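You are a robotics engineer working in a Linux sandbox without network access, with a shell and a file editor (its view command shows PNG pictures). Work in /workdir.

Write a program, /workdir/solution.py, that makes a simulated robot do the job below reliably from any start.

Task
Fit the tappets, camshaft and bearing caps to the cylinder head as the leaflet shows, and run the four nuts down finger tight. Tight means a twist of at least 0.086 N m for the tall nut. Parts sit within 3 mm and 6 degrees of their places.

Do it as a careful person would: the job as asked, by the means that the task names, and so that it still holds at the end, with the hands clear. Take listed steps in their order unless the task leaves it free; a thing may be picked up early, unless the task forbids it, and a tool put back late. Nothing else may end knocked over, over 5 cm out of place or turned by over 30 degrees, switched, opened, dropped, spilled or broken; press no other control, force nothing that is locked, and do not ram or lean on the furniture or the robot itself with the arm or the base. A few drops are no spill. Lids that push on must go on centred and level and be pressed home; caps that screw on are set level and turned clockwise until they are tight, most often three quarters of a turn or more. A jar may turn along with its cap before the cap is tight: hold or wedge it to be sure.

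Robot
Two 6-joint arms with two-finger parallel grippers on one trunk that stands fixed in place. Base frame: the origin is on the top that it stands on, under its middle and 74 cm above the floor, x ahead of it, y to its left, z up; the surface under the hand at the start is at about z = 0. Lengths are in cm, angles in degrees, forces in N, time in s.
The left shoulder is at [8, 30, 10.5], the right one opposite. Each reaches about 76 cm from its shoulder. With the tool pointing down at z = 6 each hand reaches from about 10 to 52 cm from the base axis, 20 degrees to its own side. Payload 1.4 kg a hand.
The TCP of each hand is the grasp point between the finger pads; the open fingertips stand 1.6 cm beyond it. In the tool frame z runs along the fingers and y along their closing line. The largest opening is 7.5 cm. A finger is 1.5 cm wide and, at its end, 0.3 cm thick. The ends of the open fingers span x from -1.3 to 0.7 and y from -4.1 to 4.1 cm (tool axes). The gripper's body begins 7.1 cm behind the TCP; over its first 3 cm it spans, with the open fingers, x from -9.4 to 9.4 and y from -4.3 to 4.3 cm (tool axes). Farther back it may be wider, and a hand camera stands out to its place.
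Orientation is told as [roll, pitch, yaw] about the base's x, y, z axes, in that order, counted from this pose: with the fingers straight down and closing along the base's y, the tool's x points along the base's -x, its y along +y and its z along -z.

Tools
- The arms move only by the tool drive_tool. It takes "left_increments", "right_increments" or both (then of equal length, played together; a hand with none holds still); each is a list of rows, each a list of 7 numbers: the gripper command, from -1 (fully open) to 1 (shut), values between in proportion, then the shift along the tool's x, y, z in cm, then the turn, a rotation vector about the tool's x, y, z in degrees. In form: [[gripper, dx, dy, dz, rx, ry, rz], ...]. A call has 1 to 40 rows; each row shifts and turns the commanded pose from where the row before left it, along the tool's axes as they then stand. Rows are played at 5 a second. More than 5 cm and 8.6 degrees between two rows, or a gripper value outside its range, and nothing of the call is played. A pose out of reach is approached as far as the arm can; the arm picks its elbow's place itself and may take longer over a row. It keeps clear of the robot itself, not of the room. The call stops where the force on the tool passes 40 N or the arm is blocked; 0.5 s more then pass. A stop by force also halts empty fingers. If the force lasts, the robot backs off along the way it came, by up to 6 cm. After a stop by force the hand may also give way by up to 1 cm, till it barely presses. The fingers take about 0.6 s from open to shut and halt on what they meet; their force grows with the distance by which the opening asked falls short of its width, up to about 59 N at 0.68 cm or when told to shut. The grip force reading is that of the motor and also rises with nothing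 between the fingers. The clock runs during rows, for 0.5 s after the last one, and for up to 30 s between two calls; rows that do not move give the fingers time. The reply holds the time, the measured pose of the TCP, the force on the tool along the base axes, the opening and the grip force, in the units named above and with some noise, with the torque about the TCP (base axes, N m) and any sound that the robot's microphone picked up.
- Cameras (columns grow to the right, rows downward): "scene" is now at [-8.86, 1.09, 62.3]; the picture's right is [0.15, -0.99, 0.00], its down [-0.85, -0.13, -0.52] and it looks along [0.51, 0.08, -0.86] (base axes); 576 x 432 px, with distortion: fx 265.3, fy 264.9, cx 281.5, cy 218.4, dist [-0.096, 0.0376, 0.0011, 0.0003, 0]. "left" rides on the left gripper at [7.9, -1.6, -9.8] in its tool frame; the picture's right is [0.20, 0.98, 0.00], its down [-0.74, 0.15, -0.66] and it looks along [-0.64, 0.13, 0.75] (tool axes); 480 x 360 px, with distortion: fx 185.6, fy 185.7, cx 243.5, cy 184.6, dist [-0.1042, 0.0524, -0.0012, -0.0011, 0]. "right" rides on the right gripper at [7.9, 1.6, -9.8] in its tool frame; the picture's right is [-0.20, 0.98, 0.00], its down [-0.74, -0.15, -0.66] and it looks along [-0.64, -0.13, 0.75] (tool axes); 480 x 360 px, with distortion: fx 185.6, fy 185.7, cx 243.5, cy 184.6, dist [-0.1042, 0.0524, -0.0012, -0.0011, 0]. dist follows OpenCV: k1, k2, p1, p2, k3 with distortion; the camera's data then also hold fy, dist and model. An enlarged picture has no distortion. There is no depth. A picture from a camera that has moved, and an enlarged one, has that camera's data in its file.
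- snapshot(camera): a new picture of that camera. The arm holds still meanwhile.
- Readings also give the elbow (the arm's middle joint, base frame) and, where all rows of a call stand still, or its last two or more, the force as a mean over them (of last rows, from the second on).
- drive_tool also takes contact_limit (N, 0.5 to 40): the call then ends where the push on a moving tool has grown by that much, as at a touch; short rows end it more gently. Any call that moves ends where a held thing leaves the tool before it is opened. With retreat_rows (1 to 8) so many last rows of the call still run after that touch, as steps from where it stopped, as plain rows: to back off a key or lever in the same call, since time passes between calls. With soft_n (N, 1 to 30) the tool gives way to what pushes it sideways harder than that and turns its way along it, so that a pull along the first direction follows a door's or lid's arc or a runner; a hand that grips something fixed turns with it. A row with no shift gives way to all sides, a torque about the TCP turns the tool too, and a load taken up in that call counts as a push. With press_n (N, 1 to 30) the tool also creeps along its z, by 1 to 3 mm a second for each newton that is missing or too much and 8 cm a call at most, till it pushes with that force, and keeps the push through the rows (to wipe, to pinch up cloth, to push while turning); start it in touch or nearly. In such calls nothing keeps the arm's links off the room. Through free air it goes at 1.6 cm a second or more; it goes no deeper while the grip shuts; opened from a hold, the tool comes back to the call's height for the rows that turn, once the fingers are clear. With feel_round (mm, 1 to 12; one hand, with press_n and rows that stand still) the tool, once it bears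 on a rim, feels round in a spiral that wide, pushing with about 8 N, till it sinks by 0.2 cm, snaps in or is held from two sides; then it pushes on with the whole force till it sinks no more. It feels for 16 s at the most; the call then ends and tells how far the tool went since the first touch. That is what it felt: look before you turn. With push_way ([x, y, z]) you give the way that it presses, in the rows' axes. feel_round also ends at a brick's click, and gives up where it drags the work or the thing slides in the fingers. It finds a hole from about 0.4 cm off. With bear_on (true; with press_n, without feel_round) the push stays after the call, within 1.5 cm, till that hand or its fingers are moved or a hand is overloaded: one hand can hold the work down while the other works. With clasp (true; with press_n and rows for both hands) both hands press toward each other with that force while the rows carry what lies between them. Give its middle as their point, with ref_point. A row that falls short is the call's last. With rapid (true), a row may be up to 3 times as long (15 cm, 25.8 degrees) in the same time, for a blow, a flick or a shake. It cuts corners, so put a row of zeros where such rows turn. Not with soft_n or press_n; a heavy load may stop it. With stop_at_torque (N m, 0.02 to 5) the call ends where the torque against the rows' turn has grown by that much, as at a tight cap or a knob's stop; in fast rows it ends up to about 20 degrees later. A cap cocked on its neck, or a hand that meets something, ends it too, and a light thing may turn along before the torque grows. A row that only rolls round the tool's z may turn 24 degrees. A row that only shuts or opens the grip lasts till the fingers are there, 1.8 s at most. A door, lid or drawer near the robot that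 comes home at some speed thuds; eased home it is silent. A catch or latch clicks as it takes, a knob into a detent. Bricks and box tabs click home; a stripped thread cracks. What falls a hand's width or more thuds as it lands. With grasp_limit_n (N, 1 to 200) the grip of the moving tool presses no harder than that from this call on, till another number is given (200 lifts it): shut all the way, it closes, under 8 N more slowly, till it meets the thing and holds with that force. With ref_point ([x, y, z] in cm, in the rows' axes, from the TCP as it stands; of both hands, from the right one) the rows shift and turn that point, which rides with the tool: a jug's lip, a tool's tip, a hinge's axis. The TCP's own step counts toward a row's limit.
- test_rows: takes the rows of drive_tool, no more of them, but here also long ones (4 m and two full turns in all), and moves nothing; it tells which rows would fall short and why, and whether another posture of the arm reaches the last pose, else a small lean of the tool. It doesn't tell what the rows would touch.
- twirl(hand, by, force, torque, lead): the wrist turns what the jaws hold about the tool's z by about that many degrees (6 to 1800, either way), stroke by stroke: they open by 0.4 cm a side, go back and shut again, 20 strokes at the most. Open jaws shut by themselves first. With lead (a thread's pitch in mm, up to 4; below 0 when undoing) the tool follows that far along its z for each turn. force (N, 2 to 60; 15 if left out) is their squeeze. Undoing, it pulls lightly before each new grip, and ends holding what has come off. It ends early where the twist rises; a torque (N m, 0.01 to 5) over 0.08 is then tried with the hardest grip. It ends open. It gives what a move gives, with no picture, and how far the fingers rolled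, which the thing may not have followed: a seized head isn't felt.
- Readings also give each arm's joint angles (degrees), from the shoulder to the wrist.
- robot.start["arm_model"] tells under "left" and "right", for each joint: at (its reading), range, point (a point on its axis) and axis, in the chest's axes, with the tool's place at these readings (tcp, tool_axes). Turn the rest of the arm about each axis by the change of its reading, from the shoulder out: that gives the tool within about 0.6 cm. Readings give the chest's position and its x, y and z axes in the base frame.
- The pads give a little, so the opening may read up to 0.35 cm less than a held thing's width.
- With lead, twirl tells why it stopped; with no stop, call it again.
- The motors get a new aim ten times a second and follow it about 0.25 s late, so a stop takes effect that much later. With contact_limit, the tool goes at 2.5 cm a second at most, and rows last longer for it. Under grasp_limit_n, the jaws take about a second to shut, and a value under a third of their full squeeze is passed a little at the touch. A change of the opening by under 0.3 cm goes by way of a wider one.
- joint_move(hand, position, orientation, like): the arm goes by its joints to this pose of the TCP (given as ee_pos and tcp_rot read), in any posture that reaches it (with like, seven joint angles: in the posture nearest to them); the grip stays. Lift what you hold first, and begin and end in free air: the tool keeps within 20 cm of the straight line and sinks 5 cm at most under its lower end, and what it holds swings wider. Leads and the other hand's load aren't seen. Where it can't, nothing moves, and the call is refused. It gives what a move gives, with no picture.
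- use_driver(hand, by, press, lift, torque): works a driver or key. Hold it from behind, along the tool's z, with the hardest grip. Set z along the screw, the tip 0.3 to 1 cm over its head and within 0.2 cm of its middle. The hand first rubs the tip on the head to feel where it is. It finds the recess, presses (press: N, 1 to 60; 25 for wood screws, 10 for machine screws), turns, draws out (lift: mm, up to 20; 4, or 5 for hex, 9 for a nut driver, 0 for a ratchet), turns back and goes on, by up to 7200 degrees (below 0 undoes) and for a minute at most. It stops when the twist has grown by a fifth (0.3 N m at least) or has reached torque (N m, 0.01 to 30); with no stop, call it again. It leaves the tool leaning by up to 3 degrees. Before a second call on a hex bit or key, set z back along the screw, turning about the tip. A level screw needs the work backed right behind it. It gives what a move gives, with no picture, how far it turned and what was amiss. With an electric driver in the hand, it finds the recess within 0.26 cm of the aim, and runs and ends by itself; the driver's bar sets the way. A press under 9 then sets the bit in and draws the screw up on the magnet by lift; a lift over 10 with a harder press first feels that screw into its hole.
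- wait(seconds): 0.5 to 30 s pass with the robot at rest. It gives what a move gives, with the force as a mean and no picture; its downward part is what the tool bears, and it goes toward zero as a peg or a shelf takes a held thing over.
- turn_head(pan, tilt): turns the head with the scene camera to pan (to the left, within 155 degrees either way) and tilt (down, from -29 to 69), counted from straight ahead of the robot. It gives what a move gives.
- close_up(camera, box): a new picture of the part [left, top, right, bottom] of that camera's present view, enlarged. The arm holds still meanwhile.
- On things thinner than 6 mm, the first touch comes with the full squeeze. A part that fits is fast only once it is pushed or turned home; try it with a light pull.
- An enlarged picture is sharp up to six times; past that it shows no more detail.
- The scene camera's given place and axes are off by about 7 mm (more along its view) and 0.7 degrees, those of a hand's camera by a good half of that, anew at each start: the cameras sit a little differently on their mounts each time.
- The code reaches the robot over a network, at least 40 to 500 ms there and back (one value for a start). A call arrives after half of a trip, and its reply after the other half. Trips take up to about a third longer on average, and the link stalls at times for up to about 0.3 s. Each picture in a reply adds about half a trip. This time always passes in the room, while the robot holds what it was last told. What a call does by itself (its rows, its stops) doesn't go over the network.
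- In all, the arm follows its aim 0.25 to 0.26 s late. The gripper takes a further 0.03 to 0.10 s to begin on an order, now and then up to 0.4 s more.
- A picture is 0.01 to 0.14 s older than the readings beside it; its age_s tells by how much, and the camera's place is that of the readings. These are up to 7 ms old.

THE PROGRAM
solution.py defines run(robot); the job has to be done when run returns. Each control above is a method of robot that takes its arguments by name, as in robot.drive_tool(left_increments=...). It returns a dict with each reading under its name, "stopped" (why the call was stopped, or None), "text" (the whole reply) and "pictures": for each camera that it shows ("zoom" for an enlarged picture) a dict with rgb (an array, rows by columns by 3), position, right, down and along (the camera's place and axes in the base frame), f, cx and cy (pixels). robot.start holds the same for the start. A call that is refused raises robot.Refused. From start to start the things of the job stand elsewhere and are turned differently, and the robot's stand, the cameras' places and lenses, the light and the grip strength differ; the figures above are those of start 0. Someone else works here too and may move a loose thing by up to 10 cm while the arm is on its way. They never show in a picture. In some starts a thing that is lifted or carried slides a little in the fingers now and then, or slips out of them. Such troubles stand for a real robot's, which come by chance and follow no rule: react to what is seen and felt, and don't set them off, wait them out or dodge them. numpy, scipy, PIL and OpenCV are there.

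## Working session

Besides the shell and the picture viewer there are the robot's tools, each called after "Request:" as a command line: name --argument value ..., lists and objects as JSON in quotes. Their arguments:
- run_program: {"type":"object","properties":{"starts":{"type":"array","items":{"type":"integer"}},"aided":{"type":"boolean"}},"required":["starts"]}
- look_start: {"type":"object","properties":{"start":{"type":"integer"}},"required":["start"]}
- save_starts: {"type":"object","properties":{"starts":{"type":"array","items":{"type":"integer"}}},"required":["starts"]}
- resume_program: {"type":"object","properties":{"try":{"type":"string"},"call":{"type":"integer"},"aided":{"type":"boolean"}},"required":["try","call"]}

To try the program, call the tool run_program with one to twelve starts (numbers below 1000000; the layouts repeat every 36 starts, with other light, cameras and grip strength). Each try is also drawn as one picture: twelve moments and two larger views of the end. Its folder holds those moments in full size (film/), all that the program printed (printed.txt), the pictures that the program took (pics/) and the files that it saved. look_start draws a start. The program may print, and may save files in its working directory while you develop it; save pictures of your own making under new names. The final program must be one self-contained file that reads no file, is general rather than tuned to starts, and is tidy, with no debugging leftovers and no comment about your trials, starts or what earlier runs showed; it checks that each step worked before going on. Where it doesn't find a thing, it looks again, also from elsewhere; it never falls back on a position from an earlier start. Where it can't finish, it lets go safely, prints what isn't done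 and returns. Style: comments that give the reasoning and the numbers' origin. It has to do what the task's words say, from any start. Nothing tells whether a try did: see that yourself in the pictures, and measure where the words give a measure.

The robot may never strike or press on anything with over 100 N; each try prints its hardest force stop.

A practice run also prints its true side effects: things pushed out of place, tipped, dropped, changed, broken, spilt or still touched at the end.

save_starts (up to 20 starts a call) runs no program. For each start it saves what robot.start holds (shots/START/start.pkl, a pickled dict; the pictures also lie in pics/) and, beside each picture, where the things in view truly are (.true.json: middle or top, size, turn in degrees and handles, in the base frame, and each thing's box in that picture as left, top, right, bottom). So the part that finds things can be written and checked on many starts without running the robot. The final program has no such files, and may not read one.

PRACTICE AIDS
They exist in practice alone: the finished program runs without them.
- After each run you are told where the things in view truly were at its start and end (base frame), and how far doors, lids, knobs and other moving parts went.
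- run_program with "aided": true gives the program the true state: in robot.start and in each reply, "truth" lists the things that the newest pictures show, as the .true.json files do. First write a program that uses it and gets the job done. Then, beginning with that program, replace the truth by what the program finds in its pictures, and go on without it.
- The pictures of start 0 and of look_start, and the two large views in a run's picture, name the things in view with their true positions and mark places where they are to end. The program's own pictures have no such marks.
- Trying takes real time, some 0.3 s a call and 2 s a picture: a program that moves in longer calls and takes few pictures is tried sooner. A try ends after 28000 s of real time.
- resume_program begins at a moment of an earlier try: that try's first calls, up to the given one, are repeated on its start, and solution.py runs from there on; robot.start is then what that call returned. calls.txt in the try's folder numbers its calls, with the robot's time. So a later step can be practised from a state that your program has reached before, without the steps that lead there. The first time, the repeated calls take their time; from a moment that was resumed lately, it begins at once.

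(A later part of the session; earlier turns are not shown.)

```bash
cd /workdir && cat src/a_geom.py src/b_vision.py
```

```text
"""Fits the valve gear to the cylinder head in the leaflet's order: large tappets, small tappets, camshaft, caps, nuts.

The arms' readings are off by millimetres and degrees, and the parts go in with less than a millimetre to spare. So
each thing has a model whose edges are fitted to pictures, the joints' errors are first solved from views of the head,
and before a part goes in, that part and its seat are seen in the same hand camera, where the remaining errors cancel.
Each step is checked by sight. After a setback the hands are emptied, lost parts looked for, and the step redone.

Lengths are in cm, angles in degrees unless told otherwise, forces in N.
"""
import copy
import itertools
import re

import cv2
import numpy as np
from scipy.ndimage import grey_dilation
from scipy.optimize import linear_sum_assignment
from scipy.spatial import ConvexHull
from scipy.spatial.transform import Rotation

X, Y, Z = np.eye(3)


# ---------------------------------------------------------------- poses (4 x 4, cm)

def unit(v):
    v = np.asarray(v, float)
    return v / np.maximum(np.linalg.norm(v, axis=-1, keepdims=True), 1e-12)


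def turn(vector):
    """Rotation matrix of a rotation vector in radians."""
    return cv2.Rodrigues(np.asarray(vector, float))[0]


def turn_of(R):
    return Rotation.from_matrix(R).as_rotvec()


def about(axis, degrees):
    return turn(unit(axis) * np.radians(degrees))


def pose(p=(0, 0, 0), R=None):
    T = np.eye(4)
    T[:3, 3] = p
    if R is not None:
        T[:3, :3] = R
    return T


def flat_pose(x, y, z, yaw):
    return pose((x, y, z), about(Z, yaw))


def up(T, height):
    return pose(height * Z) @ T


def inv(T):
    return pose(-T[:3, :3].T @ T[:3, 3], T[:3, :3].T)


def apply(T, points):
    return np.asarray(points, float) @ T[:3, :3].T + T[:3, 3]


def nudge(T, d):
    """T shifted by d[:3] and turned by d[3:], both in its own axes."""
    return T @ pose(d[:3], turn(d[3:]))


def gap(A, B):
    """The nudge that takes A to B."""
    D = inv(A) @ B
    return np.r_[D[:3, 3], turn_of(D[:3, :3])]


def angle_between(a, b):
    return float(np.degrees(np.arccos(np.clip(unit(a) @ unit(b), -1, 1))))


def yaw_of(v):
    return float(np.degrees(np.arctan2(v[1], v[0])))


def wrap(angle, period=360.0):
    return (angle + period / 2) % period - period / 2


def prior_of(shift, degrees):
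    """Information matrix of a pose known to so many cm and degrees (each one number or three)."""
    sd = np.r_[np.ones(3) * shift, np.ones(3) * np.radians(degrees)]
    return np.diag(1 / sd ** 2)


def adjoint(T):
    """Takes a nudge in the axes of T to the same nudge in the axes that T is given in."""
    A = np.zeros((6, 6))
    A[:3, :3] = A[3:, 3:] = T[:3, :3]
    A[:3, 3:] = np.cross(T[:3, 3], T[:3, :3].T).T
    return A


def prior_at(T, shift, degrees, point=(0, 0, 0)):
    """A prior for nudges of T, told for one of the model's points and in the axes that T is given in."""
    A = adjoint(pose(-T[:3, :3] @ point, T[:3, :3]))
    return A.T @ prior_of(shift, degrees) @ A


# ---------------------------------------------------------------- convex solids

class Solid:
    """A convex body as the planes that bound it; it hides edges and stands in the hand's way."""

    def __init__(self, corners, planes=None):
        self.corners = np.asarray(corners, float)
        if planes is None:
            planes = np.unique(np.round(ConvexHull(self.corners).equations, 4), axis=0)
        self.planes = planes
        self.middle = self.corners.mean(0)
        self.radius = np.linalg.norm(self.corners - self.middle, axis=1).max()

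    def moved(self, T):
        normals = self.planes[:, :3] @ T[:3, :3].T
        return Solid(apply(T, self.corners), np.c_[normals, self.planes[:, 3] - normals @ T[:3, 3]])

    def distance(self, points):
        """Lower bound of the distance of points, below 0 inside."""
        return (points @ self.planes[:, :3].T + self.planes[:, 3]).max(-1)

    def hides(self, eye, points, grow=0.0):
        """Which of the points lie behind the solid, seen from the eye."""
        rate = (points - eye) @ self.planes[:, :3].T
        room = grow - (self.planes[:, :3] @ eye + self.planes[:, 3])
        t = room / np.where(np.abs(rate) < 1e-9, 1e-9, rate)
        enter = np.where(rate < -1e-9, t, -np.inf).max(1)
        leave = np.where(rate >= -1e-9, t, np.inf).min(1)
        return (enter < leave) & (enter < 1) & (leave > 0)


def box(xs, ys, zs):
    return Solid(list(itertools.product(xs, ys, zs)))


def ring_points(centre, radius, n, axis=Z, phase=0.0):
    u = X if abs(axis[0]) < 0.5 else Y
    a = phase + np.arange(n) * 2 * np.pi / n
    return np.asarray(centre, float) + radius * (np.outer(np.cos(a), u) + np.outer(np.sin(a), np.cross(axis, u)))


def drum(a, b, radius, n=16):
    axis = unit(np.subtract(b, a))
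    return Solid(np.r_[ring_points(a, radius, n, axis), ring_points(b, radius, n, axis)])


def moved(solids, T):
    return [s.moved(T) for s in solids]


def corners_of(solids):
    return np.concatenate([s.corners for s in solids])


def in_sight(eye, points, solids, grow=0.0):
    seen = np.ones(len(points), bool)
    for solid in solids:
        seen[seen] = ~solid.hides(eye, points[seen], grow)
    return seen


# ---------------------------------------------------------------- pictures and edge fitting

class View:
    """An undistorted picture. `read` is the camera's pose as the robot tells it."""

    def __init__(self, picture):
        self.rgb = np.asarray(picture["rgb"], np.float32)
        self.f, self.c = float(picture["f"]), np.array([picture["cx"], picture["cy"]], float)
        self.c -= 0.5  # cx and cy count from the corner of the first pixel
        if "dist" in picture:
            lens = np.array([[self.f, 0, self.c[0]], [0, picture["fy"], self.c[1]], [0, 0, 1]])
            ideal = np.array([[self.f, 0, self.c[0]], [0, self.f, self.c[1]], [0, 0, 1]])
            self.rgb = cv2.undistort(self.rgb, lens, np.asarray(picture["dist"], float), None, ideal)
        axes = np.array([picture["right"], picture["down"], picture["along"]], float).T
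        self.read = pose(picture["position"], Rotation.from_matrix(axes).as_matrix())
        self.size = np.array(self.rgb.shape[1::-1])
        self._soft = {}

    def soft(self, sigma):
        if sigma not in self._soft:
            self._soft[sigma] = cv2.GaussianBlur(self.rgb, (0, 0), sigma)
        return self._soft[sigma]

    def pixel(self, points):
        """Pixels of points in the camera's axes."""
        return self.c + self.f * points[..., :2] / np.maximum(points[..., 2:], 1e-3)

    def ray(self, pixels):
        pixels = np.asarray(pixels, float)
        return np.concatenate([(pixels - self.c) / self.f, np.ones(pixels.shape[:-1] + (1,))], -1)

    def inside(self, pixels, border=0):
        return ((pixels >= border) & (pixels <= self.size - 1 - border)).all(-1)

    def colours(self, pixels, sigma=0.7):
        flat = pixels.reshape(-1, pixels.shape[-2], 2).astype(np.float32)
        got = cv2.remap(self.soft(sigma), flat, None, cv2.INTER_LINEAR, borderMode=cv2.BORDER_REPLICATE)
        return got.reshape(pixels.shape[:-1] + (3,))


# What is expected across an edge, as weights on the relative change of red, green and blue toward
# its inner side. Relative changes are the same under any brightness and colour cast.
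ANY = np.zeros(3)
BRIGHT = np.ones(3) / 3
DARK = -BRIGHT
RED = np.array([0.6, -0.6, 0.0])
BRASS = np.array([0.7, 0.0, -0.7])
NOT_GREEN = np.array([1.0, -1.6, 0.6])


class Edges:
    """Sample points on the edges of a model: place, direction, inner side and expected change."""

    def __init__(self):
        self.parts = []

    def add(self, points, tangents, inner, kind):
        self.parts.append(np.hstack(np.broadcast_arrays(points, tangents, inner, kind)))

    def line(self, a, b, inner, kind, step):
        a, b = np.asarray(a, float), np.asarray(b, float)
        n = max(1, int(np.linalg.norm(b - a) / step))
        self.add(a + np.outer((np.arange(n) + 0.5) / n, b - a), unit(b - a), inner, kind)

    def circle(self, centre, radius, kind, n, axis=Z, keep=None):
        """`keep` picks samples by their outward direction."""
        out = ring_points((0, 0, 0), 1.0, n, axis, 0.1)
        if keep is not None:
            out = out[keep(out)]
        self.add(np.asarray(centre) + radius * out, np.cross(axis, out), -out, kind)

    def flanks(self, a, b, radius, eye, kind, step):
        """The two outlines of a cylinder from a to b."""
        a, b = np.asarray(a, float), np.asarray(b, float)
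        axis = unit(b - a)
        toward = (eye - a) - axis * ((eye - a) @ axis)
        cos = min(radius / max(np.linalg.norm(toward), 1e-6), 1.0)
        for side in (-1, 1):
            out = cos * unit(toward) + side * np.sqrt(1 - cos ** 2) * np.cross(axis, unit(toward))
            self.line(a + radius * out, b + radius * out, -out, kind, step)

    def prism(self, outline, z0, z1, eye, outer, crease, step, trim=0.08):
        """An upright prism over a counter-clockwise outline: `outer` on its contour, `crease` inside it."""
        corners = np.c_[np.asarray(outline, float), np.zeros(len(outline))]
        along = unit(np.roll(corners, -1, 0) - corners)
        out = np.cross(along, Z)
        seen = ((eye - corners) * out).sum(1) > 0
        for i, a in enumerate(corners):
            a0, b0 = a + trim * along[i], corners[(i + 1) % len(corners)] - trim * along[i]
            for z, face_seen, inward in ((z1, eye[2] > z1, -Z), (z0, eye[2] < z0, Z)):
                if face_seen != seen[i]:
                    self.line(a0 + z * Z, b0 + z * Z, -out[i] if face_seen else inward, outer, step)
                elif face_seen and crease is not None:
                    self.line(a0 + z * Z, b0 + z * Z, -out[i], crease, step)
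            if seen[i] != seen[i - 1] and z1 - z0 > 4 * trim:
                self.line(a + (z0 + trim) * Z, a + (z1 - trim) * Z, along[i] if seen[i] else -along[i - 1], outer, step)

    def drop(self, unwanted):
        self.parts = [part[~unwanted(part[:, :3])] for part in self.parts]

    def arrays(self):
        return np.hsplit(np.concatenate(self.parts), 4)


class Sampled:
    """The edge samples of a model that a view shows, for the model at T in the camera's axes."""

    def __init__(self, view, model, T, screens):
        eye = inv(T)[:3, 3]
        points, tangents, inner, kinds = model.edges(eye).arrays()
        q = apply(T, points)
        keep = (q[:, 2] > 2) & view.inside(view.pixel(q), 3)
        # A sample lies on its own body, so that body is shrunk a little; other things are grown.
        for solid in model.solids:
            keep[keep] = ~solid.hides(eye, points[keep], -0.06)
        for solid in screens:
            keep[keep] = ~solid.hides(np.zeros(3), q[keep], 0.1)
        self.points, self.kinds, q = points[keep], kinds[keep], q[keep]
        self.pixels = view.pixel(q)
        self.along = unit(view.pixel(q + 0.01 * tangents[keep] @ T[:3, :3].T) - self.pixels)
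        across = self.along[:, ::-1] * [1, -1]
        inward = view.pixel(q + 0.01 * inner[keep] @ T[:3, :3].T) - self.pixels
        self.normals = across * np.where((across * inward).sum(1) < 0, -1, 1)[:, None]
        # How far each sample moves across its edge, in pixels, for a nudge of the model.
        g = view.f / q[:, 2:] * np.c_[self.normals, -(self.normals * q[:, :2]).sum(1) / q[:, 2]] @ T[:3, :3]
        self.jacobian = np.c_[g, np.cross(self.points, g)]


def strength(change, kinds):
    """0 to 1: how well relative colour changes match what is expected; 4 % a pixel counts half."""
    signed = np.maximum((change * kinds).sum(-1), 0)
    s = np.where(np.abs(kinds).sum(-1) > 0, signed, np.sqrt((change ** 2).mean(-1)))
    return s / (s + 0.04)


def find_edges(view, s, reach):
    """For each sample the offset across its edge (px) of the likeliest edge within reach, and its strength."""
    step = max(0.5, reach / 10)
    sigma = 0.7 if step < 0.8 else 1.2 if step < 1.6 else 2.0
    offsets = np.arange(-np.ceil(reach / step) - 4, np.ceil(reach / step) + 5) * step
    grid = s.pixels[:, None] + offsets[None, :, None] * s.normals[:, None]
    colour = sum(view.colours(grid + k * s.along[:, None], sigma) for k in (-1.2, 0, 1.2)) / 3
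    # Dividing by a wide mean, not by the pixel itself, keeps the edge from creeping to its dark side.
    level = cv2.blur(colour, (9, 1), borderType=cv2.BORDER_REPLICATE) + 20
    slope = np.gradient(colour, step, axis=1)
    match = strength(slope / level * (sigma / 0.7) ** 0.5, s.kinds[:, None])
    peak = np.zeros_like(match, bool)
    peak[:, 3:-3] = (match[:, 3:-3] >= match[:, 2:-4]) & (match[:, 3:-3] > match[:, 4:-2])
    merit = np.where(peak, match ** 2 * np.exp(-2 * (offsets / reach) ** 2), 0)
    rows, best = np.arange(len(merit)), merit.argmax(1).clip(3, len(offsets) - 4)
    found = np.where(merit[rows, best] > 0, match[rows, best], 0)
    # The place itself is the peak of the plain slope, taken along the colour change that was found.
    plain = (slope * unit(slope[rows, best])[:, None]).sum(-1)
    for _ in range(2):
        best += np.stack([plain[rows, best + k] for k in (-1, 0, 1)]).argmax(0) - 1
    a, b, c = (plain[rows, best + k] for k in (-1, 0, 1))
    return offsets[best] + step * np.clip(0.5 * (a - c) / np.minimum(a - 2 * b + c, -1e-6), -0.5, 0.5), found


class Fit:
    """A model's pose T in the camera's axes, with what the picture alone tells of it (info)."""

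    def __init__(self, T, info=None, hits=()):
        self.T, self.info = T, np.zeros((6, 6)) if info is None else info
        self.count = len(hits)
        self.score = float(np.mean(hits)) if self.count else 0.0  # the share of its edges that the picture bears out
        self.merit = self.score * self.count / (self.count + 8)  # a few samples may match by chance


def best_of(fits):
    return max(fits, key=lambda fit: fit.merit)


def fit_edges(view, model, T, prior, reach=6.0, screens=(), expected=None):
    """Pull the model onto the picture's edges, searching ever less widely.

    The prior holds it to `expected` (T if None); screens are solids in the camera's axes that hide it.
    """
    expected = T if expected is None else expected
    reaches = [2.5, 2.5]
    while reaches[0] < reach:
        reaches.insert(0, reaches[0] * 1.5)
    for width in reaches:
        s = Sampled(view, model, T, screens)
        if len(s.points) < 8:
            return Fit(T)
        offset, found = find_edges(view, s, width)
        scale, d, pull = 0.3 * width, np.zeros(6), gap(T, expected)
        for _ in range(5):
            near = 1 / (1 + ((offset - s.jacobian @ d) / scale) ** 2)
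            # Neighbouring samples share their errors, so each counts as if it were 1 px off.
            w = found ** 2 * near ** 2 / max(1.0, scale) ** 2
            info = s.jacobian.T @ (w[:, None] * s.jacobian)
            d = np.linalg.solve(info + prior, s.jacobian.T @ (w * offset) + prior @ pull)
        T = nudge(T, d)
    hits = np.clip(found / 0.5, 0, 1) * np.exp(-0.5 * ((offset - s.jacobian @ d) / 1.0) ** 2)
    return Fit(T, info, hits)


def best_shifts(view, model, T, reach, screens=(), count=1):
    """The shifts in the picture (px), within reach, that lay the model's edges best on the picture's."""
    s = Sampled(view, model, T, screens)
    if len(s.points) < 8:
        return [(0.0, np.zeros(2))]
    pick = slice(None, None, 1 + len(s.points) // 300)
    step = 2 if reach < 30 else 3 if reach < 70 else int(reach / 20)
    image = view.soft(0.6 * step)
    level = view.soft(4.0) + 20
    gx, gy = np.gradient(image, axis=1) / level, np.gradient(image, axis=0) / level
    axis = np.arange(-int(reach // step), int(reach // step) + 1) * step
    shifts = np.stack(np.meshgrid(axis, axis), -1).reshape(-1, 2)
    at = np.rint(s.pixels[pick][:, None] + shifts).astype(int)
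    ok = view.inside(at)
    u, v = np.clip(at, 0, view.size - 1).transpose(2, 0, 1)
    n = s.normals[pick][:, None, None]
    across = gx[v, u] * n[..., 0] + gy[v, u] * n[..., 1]
    lengthwise = gy[v, u] * n[..., 0] - gx[v, u] * n[..., 1]
    aligned = (across ** 2).sum(-1) / ((across ** 2 + lengthwise ** 2).sum(-1) + 1e-9)
    score = (strength(1.5 * across, s.kinds[pick][:, None]) * aligned ** 2 * ok).mean(0)
    best = []
    for _ in range(count):
        i = score.argmax()
        best.append((float(score[i]), shifts[i].astype(float)))
        score[np.linalg.norm(shifts - shifts[i], axis=1) < 3 * step] = 0
    return best


def swung(view, T, shift, point=(0, 0, 0)):
    """T as it would be if the camera were turned so that the model's point moves by shift pixels."""
    q = apply(T, point)
    a, b = unit(q), unit(view.ray(view.pixel(q) + shift))
    return pose(R=turn(np.cross(a, b))) @ T


def search(view, model, guesses, prior, reach, screens=(), tries=4, point=(0, 0, 0), thorough=False):
    """The best fit from any of the guessed poses (camera's axes), each moved by up to `reach` cm.

    The prior may be a function of the guess.
    """
    starts = []
    for T in guesses:
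        pixels = reach * view.f / np.linalg.norm(apply(T, point))
        for score, shift in best_shifts(view, model, T, pixels, screens, 2):
            starts.append((score, swung(view, T, shift, point), T))
    starts.sort(key=lambda start: -start[0])
    fits = []
    for _, T, guess in starts[:tries]:
        held = prior(guess) if callable(prior) else prior
        fits.append((fit_edges(view, model, T, held, 8.0, screens, guess), held, guess))
    fit, held, guess = max(fits, key=lambda entry: entry[0].merit)
    return polish(view, model, fit, held, screens, guess) if thorough else fit


def polish(view, model, fit, prior, screens, expected):
    """Rims that lie close together can trap a fit: start it again a little nearer, farther and tilted."""
    for _ in range(2):
        middle, first = apply(fit.T, model.middle), fit
        front = middle - unit(middle)
        starts = [pose(share * middle) for share in (-0.025, 0.025)]
        starts += [pose(front, about(axis, 5)) @ pose(-front) for axis in (X, -X, Y, -Y)]
        fits = [fit_edges(view, model, start @ fit.T, prior, 3.0, screens, expected) for start in starts]
        fit = best_of([fit] + fits)
        if fit.merit < first.merit + 0.02:
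            break
    return fit
```

```bash
cd /workdir && cat src/c_models.py src/d_chain.py
```

```text
# ---------------------------------------------------------------- the things, as measured in close-ups (cm)

DECK, RIM, TOWER_TOP, STUD_TOP = 6.0, 7.3, 9.92, 12.98  # heights on the head above the mat
TOWER_Y, STUD_X, STUD_RADIUS = 6.0, 2.8, 0.49
BORES = {-9.6: 1.228, -2.4: 1.477, 2.4: 1.477, 9.6: 1.228}  # place along the head: radius
REST = pose((13.0, -1.0, 3.7))  # where the wooden rest holds the camshaft, in the head's axes


class Head:
    """Origin on the mat between the middle bores, y toward the black slot, the ports toward -x."""

    def __init__(self):
        self.solids = [box((-5.5, 5.5), (-11.2, 14.0), (0, 5.0)), box((-4.4, 4.4), (-12.3, 15.1), (0, 5.0))]
        for y in (-TOWER_Y, TOWER_Y):
            self.solids.append(box((-4.08, 4.08), (y - 1.07, y + 1.07), (5, TOWER_TOP - 1.16)))
            for s in (-1, 1):
                self.solids.append(box((s * 1.16, s * 4.08), (y - 1.07, y + 1.07), (5, TOWER_TOP)))
                self.solids.append(drum((s * STUD_X, y, TOWER_TOP), (s * STUD_X, y, STUD_TOP), STUD_RADIUS))
        # What also stands in a hand's way: deck, plate with its bolts, ports and the rings round the bores.
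        self.plate = box((-6, 6), (-15, 17.5), (0, 0.7))
        self.bulk = self.solids[2:] + [self.plate, box((-5.6, 5.6), (-12.4, 15.2), (0, 5.1)),
                                       box((-4.9, 4.9), (-11.8, 14.6), (0, DECK))]
        self.bulk += [drum((x, y, 0), (x, y, 1.4), 0.9, 8) for x in (-4.6, 4.6) for y in (-13.7, 16.3)]
        self.bulk += [box((-7.0, 0), (y - 2, y + 2), (0, 5.1)) for y in (-7.2, 7.2)]
        self.bulk += [drum((0, y, DECK), (0, y, RIM), r + 0.55) for y, r in BORES.items()]

    def edges(self, eye):
        e = Edges()
        plate = [(-6.03, -15), (5.9, -15), (5.9, 17.47), (-6.03, 17.47)]
        e.prism(plate, 0.11, 0.7, eye, RED, None, 0.63, 0.3)
        for x in (-5.595, 5.54):
            e.line((x, -10.4, 5.04), (x, 13.2, 5.04), -x * X, ANY, 0.63)  # body
        for y in (-12.39, 15.19):
            e.line((-3.6, y, 5.04), (3.6, y, 5.04), -y * Y, ANY, 0.63)  # body
        slot = [(-3.49, 12.11), (3.45, 12.11), (3.45, 13.89), (-3.49, 13.89)]
        e.prism(slot, DECK, DECK + 0.01, eye, DARK, DARK, 0.37, 0.15)
        for y, r in BORES.items():
            e.circle((0, y, RIM), r, DARK, 32)  # bore
            e.circle((0, y, RIM), r + 0.545, ANY, 24)  # boss
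        for y, s in itertools.product((-TOWER_Y, TOWER_Y), (-1, 1)):
            top = [(s * x, y + 1.085 * w, TOWER_TOP) for x, w in ((1.14, -1), (4.075, -1), (4.075, 1), (1.14, 1))]
            for i, corner in enumerate(top):
                e.line(corner, top[i - 1], X, ANY, 0.37)  # tower
            for corner in top[1:3]:
                e.line((*corner[:2], DECK + 0.3), corner, X, ANY, 0.47)  # tower
            foot = np.array([s * STUD_X, y, 0])
            e.flanks(foot + (TOWER_TOP + 0.2) * Z, foot + (STUD_TOP - 0.2) * Z, STUD_RADIUS, eye, ANY, 0.31)  # stud
            e.circle(foot + STUD_TOP * Z, 0.393, ANY, 12)  # stud top
        return e


TOOL_DOWN = np.diag([-1.0, 1.0, -1.0])
FINGER_TIP, FINGER_FRONT = 1.525, 0.624
# The hand may lean as far as the gripper's body (one way) and its camera (the other) stay off the mat.
LEANS = np.array([0, 8, 15, 22, 30, 38, -8, -15, -22, -30])


def pinch(lean, at):
    """A tool pose that closes along y, its hand leaning toward its camera, the fingertips reaching down to `at`."""
    R = about(Y, -lean) @ TOOL_DOWN
    return pose(np.add(at, 0.6 * abs(np.sin(np.radians(lean))) * Z) - R @ [0.04, 0, FINGER_TIP], R)


def yaws(step, span=360):
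    return np.array([flat_pose(0, 0, 0, yaw) for yaw in range(0, span, step)])


def plain(model):
    """The model as seen against metal or the fingers, where its outline has no green to go by."""
    twin = copy.copy(model)
    twin.outline = ANY if model.outline is NOT_GREEN else model.outline
    return twin


class Grips:
    """The tool's poses on a part (`holds`), how unwelcome each is, the part's `width` between the fingers,
    and the `turns` of the part that give as good a hold again."""

    def __init__(self, holds, efforts, width, turns):
        self.holds, self.efforts = np.array(holds), np.broadcast_to(efforts, len(holds))
        self.width, self.turns = width, np.array(turns)


def grips_from_above(points, width, turns, lies=(np.eye(4),)):
    """At points over the mat, of a part that rests there in one of the lies."""
    holds = [inv(lie) @ pinch(lean, point) for lie in lies for point in points for lean in LEANS]
    return Grips(holds, np.resize(np.abs(LEANS) / 30, len(holds)), width, turns)


def grips_all_round(middle, depth, width, turns):
    """Across a round part, from any side, the fingertips going `depth` past its middle.

    The hand can't swing through a full right angle near the mat, so a part is let go while still tilted,
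    by less than would tip it back (42 degrees for the small tappet).
    """
    holds = [pose(middle, about(Y, angle)) @ pinch(0, -depth * Z) for angle in range(-180, 180, 6)]
    return Grips(holds, 0.0, width, turns)


def grips_by_ends(middle, depth, width, period):
    """Along the axis of a part that looks the same after a turn by `period` degrees about it."""
    ways = itertools.product(range(0, period, 6), (-90, 90))
    holds = [pose(middle, about(Z, angle) @ about(X, side)) @ pinch(0, -depth * Z) for angle, side in ways]
    return Grips(holds, 0.0, width, yaws(period))


def on_floor(model, R):
    """A model turned by R, with its lowest point on the mat."""
    return pose(-(corners_of(model.solids) @ R.T)[:, 2].min() * Z, R)


# A part's model also has `lies`: its resting poses on the mat, upright first, each with the yaw after which it
# repeats; `waits`: the lies in which it may be left on its way to the head; and a `flip` that turns it over, if it
# has much the same outline that way up. Its `righting` lists the ways to deal with it once it has toppled, the best
# first: the grips, the poses in which to let go (each with the lie that it then falls into), and lies for a stop.


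class Tappet:
    """Origin in the middle of its foot, z up. The foot has the wider chamfer, and the top carries a thin disc."""

    height, top, foot_chamfer, top_chamfer = 2.6, 2.57, 0.1, 0.055

    def __init__(self, name, radius):
        self.name, self.radius = name, radius
        self.solids = [drum((0, 0, 0), (0, 0, self.height), radius)]
        self.outline = ANY  # its polished side mirrors the mat
        self.middle, self.length = self.height / 2 * Z, 4.0
        self.grips = grips_from_above([(0, 0, 1.1), (0, 0, 1.55)], 2 * radius, yaws(15))
        # High up only if need be; and its tilt shows poorly where the camera looks along its axis.
        self.grips.efforts = self.grips.efforts + np.repeat([0, 4], len(LEANS)) + np.tile(LEANS < -10, 2)
        self.flip = pose(self.height * Z, about(Y, 180))
        self.lies = [(np.eye(4), 0), (on_floor(self, about(Y, 90)), 360), (self.flip, 0)]
        self.waits = [np.eye(4)]

    def righting(self, T):
        """Out of a tight spot it is first taken by its ends, and out of a bore by what stands out of that."""
        stand, side = [(on_floor(self, about(Y, tilt)), np.eye(4)) for tilt in (0, 10, 18, 26)], self.lies[1][0]
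        return [(grips_all_round(self.middle, 0.75, 2 * self.radius, yaws(15)), stand, [side]),
                (grips_by_ends(self.middle, 0.3, self.height, 12), [(side, side)], [side]),
                (grips_all_round(self.middle + 0.6 * T[2, 2] * Z, 0.35, 2 * self.radius, yaws(15)), stand, [side])]

    def edges(self, eye):
        e, r = Edges(), self.radius
        e.flanks(0.25 * Z, (self.top - 0.2) * Z, r, eye, ANY, 0.15)

        def facing(out):
            return out @ eye > r

        for z, inward, chamfer in ((0.0, 1, self.foot_chamfer), (self.top, -1, self.top_chamfer)):
            e.circle((z + inward * chamfer) * Z, r, ANY, 40, keep=facing)  # shoulder
            if (z - eye[2]) * inward > 0:
                e.circle(z * Z, r - chamfer, ANY, 40)  # end
        if eye[2] > self.top:  # the large one's disc is as bright as its top, so only the step on the near side shows
            e.circle(self.height * Z, r - 0.295, ANY, 36, keep=facing if r > 1.3 else None)  # disc
        return e


class Nut:
    """Origin in the middle of its foot, z up, two flats facing y."""

    name, height, across, hole = "nut", 1.4, 1.7, 0.528

    def __init__(self):
        self.corners = ring_points((0, 0, 0), self.across / np.sqrt(3), 6)
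        self.solids = [Solid(np.r_[self.corners, self.corners + self.height * Z])]
        self.outline = BRASS
        self.middle, self.length = self.height / 2 * Z, 2.5
        self.grips = grips_from_above([(0, 0, 0.35)], self.across, yaws(60))
        self.lies = [(np.eye(4), 60), (on_floor(self, about(X, 90)), 180)]
        self.waits, self.flip = [np.eye(4)], None

    def righting(self, T):
        """On its side it shows its corners to the fingers. Either face may come up."""
        stand = [(on_floor(self, about(Y, face + tilt)), np.eye(4)) for face in (0, 180) for tilt in (0, 10, 18, 26)]
        side = self.lies[1][0]
        return [(grips_all_round(self.middle, 0.45, self.across + 0.15, yaws(30)), stand, [side]),
                (grips_by_ends(self.middle, 0.3, self.height, 60), [(side, side)], [side])]

    def edges(self, eye):
        e = Edges()
        e.prism(self.corners[:, :2], 0, self.height, eye, self.outline, ANY, 0.12)
        if not 0 <= eye[2] <= self.height:
            e.circle(self.height * (eye[2] > 0) * Z, self.hole, ANY, 20)
        return e


class Cap:
    """Origin in the middle of its foot, z up, x through both holes."""

    name, height, length, width, hole, arch = "cap", 1.8, 8.15, 2.19, 0.55, 1.13

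    def __init__(self):
        self.solids = [box((-self.length / 2, self.length / 2), (-self.width / 2, self.width / 2), (0, self.height))]
        self.outline = NOT_GREEN
        self.middle = self.height / 2 * Z
        # Beside the arch, for the camshaft's collars leave the fingers no room in the middle.
        self.grips = grips_from_above([(-2.5, 0, 0.45), (2.3, 0, 0.45)], self.width, yaws(180))
        self.flip = pose(self.height * Z, about(X, 180))
        self.lies = [(np.eye(4), 180), (on_floor(self, about(X, 90)), 360), (self.flip, 180)]
        self.waits = [np.eye(4)]

    def righting(self, T):
        """Too long to be gripped by its ends, it is rolled sideways past its tipping point, a face at a time."""
        roll = 90 * round(np.degrees(np.arctan2(T[2, 1], T[2, 2])) / 90)
        lie, on_side = on_floor(self, about(X, roll)), roll % 180 != 0
        lie = pose(-apply(lie, self.middle) * [1, 1, 0]) @ lie
        grips = grips_from_above([(-1.8, 0, 0.9), (1.8, 0, 0.9)], self.height if on_side else self.width, [np.eye(4)],
                                 yaws(180) @ lie)
        # It tips over at 39 degrees from its side and at 51 from its back.
        steps = [-np.sign(roll) * 53] if on_side else [-61, 61] if roll else [0]
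        ends = [tuple(on_floor(self, about(X, roll + by)) for by in (step, 90 * np.sign(step))) for step in steps]
        return [(grips, ends, [lie])]

    def edges(self, eye):
        a, b = self.length / 2, self.width / 2
        e = Edges()
        e.prism([(-a, -b), (a, -b), (a, b), (-a, b)], 0, self.height, eye, self.outline, ANY, 0.23)
        e.drop(lambda p: (np.abs(p[:, 0]) < self.arch + 0.1) & (p[:, 2] < 0.1))
        if abs(eye[1]) > b:
            e.circle((0, np.sign(eye[1]) * b, 0), self.arch, ANY, 36, Y, keep=lambda out: out[:, 2] > 0.1)
        if eye[2] < 0:
            for x in (-self.arch, self.arch):
                e.line((x, 0.1 - b, 0), (x, b - 0.1, 0), X, ANY, 0.15)  # groove
        if not 0 <= eye[2] <= self.height:
            for x in (-STUD_X, STUD_X):
                e.circle((x, 0, self.height * (eye[2] > 0)), self.hole, ANY, 20)
        return e


class Camshaft:
    """Origin on its axis midway between the journals, y toward the sprocket, the noses up to either side."""

    name, weight, weight_at = "camshaft", 5.3, 2 * Y  # newtons
    shaft, journal, collar, heel, sprocket = 0.89, 1.1, 1.465, 1.345, 2.75  # radii
    tail, wheel, half_journal, half_lobe, collar_out = -10.85, (12.75, 13.25), 1.2, 0.6, 1.41
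    nose, nose_out = 0.55, 1.39  # the radius of a lobe's nose, and its middle's distance from the axis
    lobes = {-9.6: -70, -2.4: 70, 2.4: -70, 9.6: 70}  # place: the nose's angle from upright

    def __init__(self):
        self.solids = [drum(self.tail * Y, 13.4 * Y, self.shaft), drum(*np.outer(self.wheel, Y), self.sprocket)]
        self.solids += [drum((y - self.half_journal) * Y, (y + self.half_journal) * Y, self.journal)
                        for y in (-TOWER_Y, TOWER_Y)]
        self.collars = [TOWER_Y - self.collar_out, TOWER_Y + self.collar_out]
        self.solids += [drum((y - 0.12) * Y, (y + 0.12) * Y, self.collar - 0.03) for y in self.collars]
        self.profiles = [self.profile(y, angle) for y, angle in self.lobes.items()]
        self.solids += [Solid(np.r_[points[::2] - self.half_lobe * Y, points[::2] + self.half_lobe * Y])
                        for points, _ in self.profiles]
        self.outline = NOT_GREEN
        # On the bare shaft between the middle lobes, from any side and either way round.
        # The more the hand leans, the farther on its tips go, to keep the fingers' edges off both lobes.
        ways = list(itertools.product(range(-180, 180, 10), (-90, 90), (10, 17, 25, 35)))
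        holds = [pose(R=about(Y, roll) @ about(Z, yaw)) @ pinch(lean, (lean / 20 - 1, 0, -0.8))
                 for roll, yaw, lean in ways]
        self.grips = Grips(holds, [abs(lean - 17) / 30 for _, _, lean in ways], 2 * self.shaft, [np.eye(4)])
        self.middle, self.length = Y, 24.3
        self.lies, self.flip = [(self.on_mat(0), 360)], None
        # It stays put in any roll that has the round back of its last lobe on the mat, and the next one's nose off it.
        self.waits = [self.on_mat(roll) for roll in (*range(-50, 85, 22), 140, 160, 180)]

    def on_mat(self, roll):
        """On the mat it rests on its sprocket and its last lobe."""
        low = -(self.profiles[0][0] @ about(Y, roll)[2]).min()
        slope = (self.sprocket - low) / (self.wheel[0] + 9.6)
        return pose((low + 9.6 * slope) * Z, turn(slope * X) @ about(Y, roll))

    def profile(self, y, angle):
        """Points round a lobe and their outward directions: heel, flank, nose, flank."""
        flank = np.arccos((self.heel - self.nose) / self.nose_out)
        angles = np.r_[np.linspace(flank, 2 * np.pi - flank, 22), [-flank] * 3,
                       np.linspace(-flank, flank, 8), [flank] * 3]
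        out = np.c_[np.sin(angles), 0 * angles, np.cos(angles)]
        share = np.r_[[0] * 22, 0.25, 0.5, 0.75, [1] * 8, 0.75, 0.5, 0.25][:, None]
        points = (1 - share) * self.heel * out + share * (self.nose_out * Z + self.nose * out)
        return y * Y + points @ about(Y, angle).T, out @ about(Y, angle).T

    def edges(self, eye):
        e = Edges()

        def facing(out):
            return out @ eye > self.collar

        e.flanks((self.tail + 0.2) * Y, self.wheel[0] * Y, self.shaft, eye, self.outline, 0.3)
        for y in (-TOWER_Y, TOWER_Y):
            e.flanks((y - 1) * Y, (y + 1) * Y, self.journal, eye, self.outline, 0.2)
        for side in (-1, 1):
            e.circle((side * self.half_journal - TOWER_Y) * Y, self.journal, ANY, 24, Y, facing)  # journal end
        for y in self.collars:
            e.circle((y + 0.045 * np.sign(y - eye[1])) * Y, self.collar, ANY, 30, Y, facing)
        for points, out in self.profiles:
            lit = ((eye - points) * out).sum(1)
            for end in (-self.half_lobe, self.half_lobe):
                seen = (lit > 0) | ((eye[1] - points[0, 1] - end) * end > 0)
                e.add(points[seen] + end * Y, np.cross(Y, out[seen]), -out[seen], ANY)  # lobe end
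            for i in np.flatnonzero(lit * np.roll(lit, 1) < 0):
                p = (points[i] * lit[i - 1] - points[i - 1] * lit[i]) / (lit[i - 1] - lit[i])
                e.line(p - 0.45 * Y, p + 0.45 * Y, -out[i], self.outline, 0.149)  # lobe side
        return e


def rest_solids():
    """The wooden rest in the head's axes: a bolted board and two blocks with cheeks."""
    solids = [box((-3.2, 3.2), (-8, 8), (-3.7, -2.5))]
    for y in (-TOWER_Y, TOWER_Y):
        solids.append(box((-2.3, 2.3), (y - 0.7, y + 0.7), (-3.7, -1.15)))
        solids += [box((s * 1.2, s * 2.3), (y - 0.7, y + 0.7), (-3.7, 0.0)) for s in (-1, 1)]
    return moved(solids, REST)


class Leaflet:
    """A card that leans back over its foot. Origin under its middle, the printed side toward -x."""

    width, depth, height, ridge = 42.0, 19.3, 26.5, 5.0

    def __init__(self):
        w, d = self.width / 2, self.depth / 2
        self.solids = [Solid([(x, y, z) for y in (-w, w) for x, z in ((-d, 0), (d, 0), (self.ridge, self.height))])]

    def edges(self, eye):
        w, d = self.width / 2, self.depth / 2
        e = Edges()
        e.line((-d, -w, 0), (-d, w, 0), Z, BRIGHT, 1.0)  # foot
        e.line((self.ridge, -w, self.height), (self.ridge, w, self.height), -Z, BRIGHT, 1.0)
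        for s in (-1, 1):
            e.line((-d, s * w, 0), (self.ridge, s * w, self.height), -s * Y, BRIGHT, 0.7)  # side
        return e


# Cross-sections of a finger in the tool's axes: z, x of its slanting back edge, thickness.
FINGER = np.array([(FINGER_TIP, -0.55, 0.29), (-1.0, -2.7, 0.75), (-3.0, -4.6, 1.55), (-5.0, -8.0, 2.6),
                   (-5.9, -9.4, 2.7), (-6.7, -9.4, 2.7)])


class Fingers:
    """Both fingers at an opening, in the tool's axes."""

    def __init__(self, opening):
        self.half = opening / 2
        self.solids = []
        self.screens = [Solid([(x, s * (self.half + y), z) for z, back, thick in FINGER[i:i + 2]
                               for x in (back, FINGER_FRONT) for y in (0, thick)])
                        for s in (-1, 1) for i in range(len(FINGER) - 1)]

    def edges(self, eye):
        e = Edges()
        for s in (-1, 1):
            def stretch(a, b, inner, start, end, n):
                a, b = (np.array([x, s * (self.half + y), z]) for x, y, z in (a, b))
                e.add(a + np.linspace(start, end, n)[:, None] * (b - a), unit(b - a), inner, DARK)

            stretch((FINGER_FRONT, 0.29, 1.5), (FINGER_FRONT, 0.618, -0.3), -s * Y, 0.2, 0.9, 10)
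            stretch((FINGER_FRONT, 0.407, -0.3), (FINGER_FRONT, 2.175, -4.5), -s * Y, 0.25, 0.8, 16)
            stretch((FINGER_FRONT, 0.1, FINGER_TIP), (FINGER_FRONT, 0.25, FINGER_TIP), -Z, 0.2, 0.8, 3)
            if s * eye[1] < self.half - 0.3:
                stretch((-0.5, 0.006, 1.6), (-2.7, 0.046, -1.0), X, 0.15, 0.9, 12)
                stretch((0.7, 0.006, FINGER_TIP), (-0.5, 0.006, FINGER_TIP), -Z, 0.2, 0.7, 5)
        return e


# ---------------------------------------------------------------- kinematics

REAL_JOINTS = [0, 1, 3, 4, 5, 6]  # the third of the seven readings has no axis


def spin(axis, degrees):
    """Rotation matrices about axis 0, 1 or 2 for an array of angles."""
    a = np.radians(degrees)
    R = np.zeros(np.shape(a) + (3, 3))
    i, j = (axis + 1) % 3, (axis + 2) % 3
    R[..., axis, axis] = 1
    R[..., i, i] = R[..., j, j] = np.cos(a)
    R[..., j, i] = np.sin(a)
    R[..., i, j] = -np.sin(a)
    return R


def poses(p, R):
    T = np.zeros(np.broadcast_shapes(p.shape[:-1], R.shape[:-2]) + (4, 4))
    T[..., :3, :3], T[..., :3, 3], T[..., 3, 3] = R, p, 1
    return T


class Chain:
    """One arm: a turntable, three hinges in one upright plane, a sideways hinge and a roll.

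    The lengths come from the robot's own arm model. All methods take arrays of postures or poses.
    One arm's readings count some joints the other way round; here both count alike.
    """

    def __init__(self, start, side):
        model = start["arm_model"][side]
        at, points, axes, limits = (np.array(model[key], float)[REAL_JOINTS]
                                    for key in ("at", "point", "axis", "range"))
        points += start["chest position"]
        tool_axes = np.array(model["tool_axes"], float)
        sense = np.sign([axes[0, 2], 1, 1, 1, axes[4] @ tool_axes[0], axes[5] @ tool_axes[2]])
        middle = np.array([0, 0, 0, 0, 90, 0])
        at = middle + sense * (at - middle)
        self.limits = np.sort(middle + sense * (limits.T - middle), axis=0).T
        self.base = np.r_[points[0, :2], 0]
        shoulder, elbow, wrist, side_hinge = (points[1:5] - self.base) @ spin(2, at[0])
        self.shoulder = shoulder * [1, 0, 1]
        self.upper, self.fore = np.linalg.norm(elbow - shoulder), np.linalg.norm(wrist - elbow)
        self.bend = at[1] + at[2] - yaw_of((wrist - elbow)[[2, 0]])
        self.neck = (side_hinge - wrist) @ spin(1, at[1:4].sum())[:, 2]
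        self.reach = np.zeros(3)
        bare = self.tool(at)
        self.reach = (np.add(model["tcp"], start["chest position"]) - bare[:3, 3]) @ bare[:3, :3]

    def frame(self, q):
        """Shoulder, elbow, wrist hinge and wrist centre, and the tool's axes."""
        q = np.asarray(q, float)
        table = spin(2, q[..., 0])
        upper = q[..., 1]
        neck = upper + q[..., 2] + q[..., 3]
        joints = [self.base + table @ self.shoulder]
        for length, tilt in ((self.upper, upper), (self.fore, upper + q[..., 2] - self.bend), (self.neck, neck)):
            joints.append(joints[-1] + length * (table @ spin(1, tilt))[..., 2])
        R = table @ spin(1, neck - 180) @ TOOL_DOWN @ spin(0, q[..., 4] - 90) @ spin(2, q[..., 5])
        return np.stack(joints, -2), R

    def tool(self, q):
        joints, R = self.frame(q)
        return poses(joints[..., 3, :] + R @ self.reach, R)

    def solve(self, T):
        """The elbow-up posture for tool poses; not a number where the arm is too short."""
        R = T[..., :3, :3]
        centre = T[..., :3, 3] - R @ self.reach - self.base
        table = np.degrees(np.arctan2(centre[..., 1], centre[..., 0]))
        R = spin(2, -table) @ R
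        neck = np.degrees(np.arctan2(R[..., 0, 2], R[..., 2, 2])) % 360
        R = TOOL_DOWN @ spin(1, 180 - neck) @ R
        sideways = 90 + np.degrees(np.arctan2(-R[..., 1, 2], R[..., 2, 2]))
        roll = np.degrees(np.arctan2(-R[..., 0, 1], R[..., 0, 0]))
        out = np.hypot(centre[..., 0], centre[..., 1]) - self.shoulder[0] - self.neck * np.sin(np.radians(neck))
        up = centre[..., 2] - self.shoulder[2] - self.neck * np.cos(np.radians(neck))
        with np.errstate(invalid="ignore"):
            knee = np.arccos((out ** 2 + up ** 2 - self.upper ** 2 - self.fore ** 2) / (2 * self.upper * self.fore))
        upper = np.degrees(np.arctan2(out, up)
                           - np.arctan2(self.fore * np.sin(knee), self.upper + self.fore * np.cos(knee)))
        elbow = np.degrees(knee) + self.bend
        return np.stack([table, upper, elbow, neck - upper - elbow, sideways, roll], -1)

    def room(self, q):
        """Degrees left to the nearest joint limit."""
        return np.nan_to_num(np.minimum(q - self.limits[:, 0], self.limits[:, 1] - q).min(-1), nan=-99)

    def jacobian(self, q):
        """Shift (cm) and turn (rad) of the tool in base axes for a radian of each joint, 6 x 6."""
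        joints, R = self.frame(q)
        hinge = spin(2, q[0])[:, 1]
        axes = np.array([Z, hinge, hinge, hinge, (R @ spin(2, -q[5]))[:, 0], R[:, 2]])
        points = np.array([self.base, *joints, joints[3]])
        return np.r_[np.cross(axes, joints[3] + R @ self.reach - points).T, axes.T]


def read_pose(reply, side):
    R = Rotation.from_euler("xyz", reply[side + "_tcp_rot"], degrees=True).as_matrix() @ TOOL_DOWN
    return pose(reply[side + "_ee_pos"], R)
```

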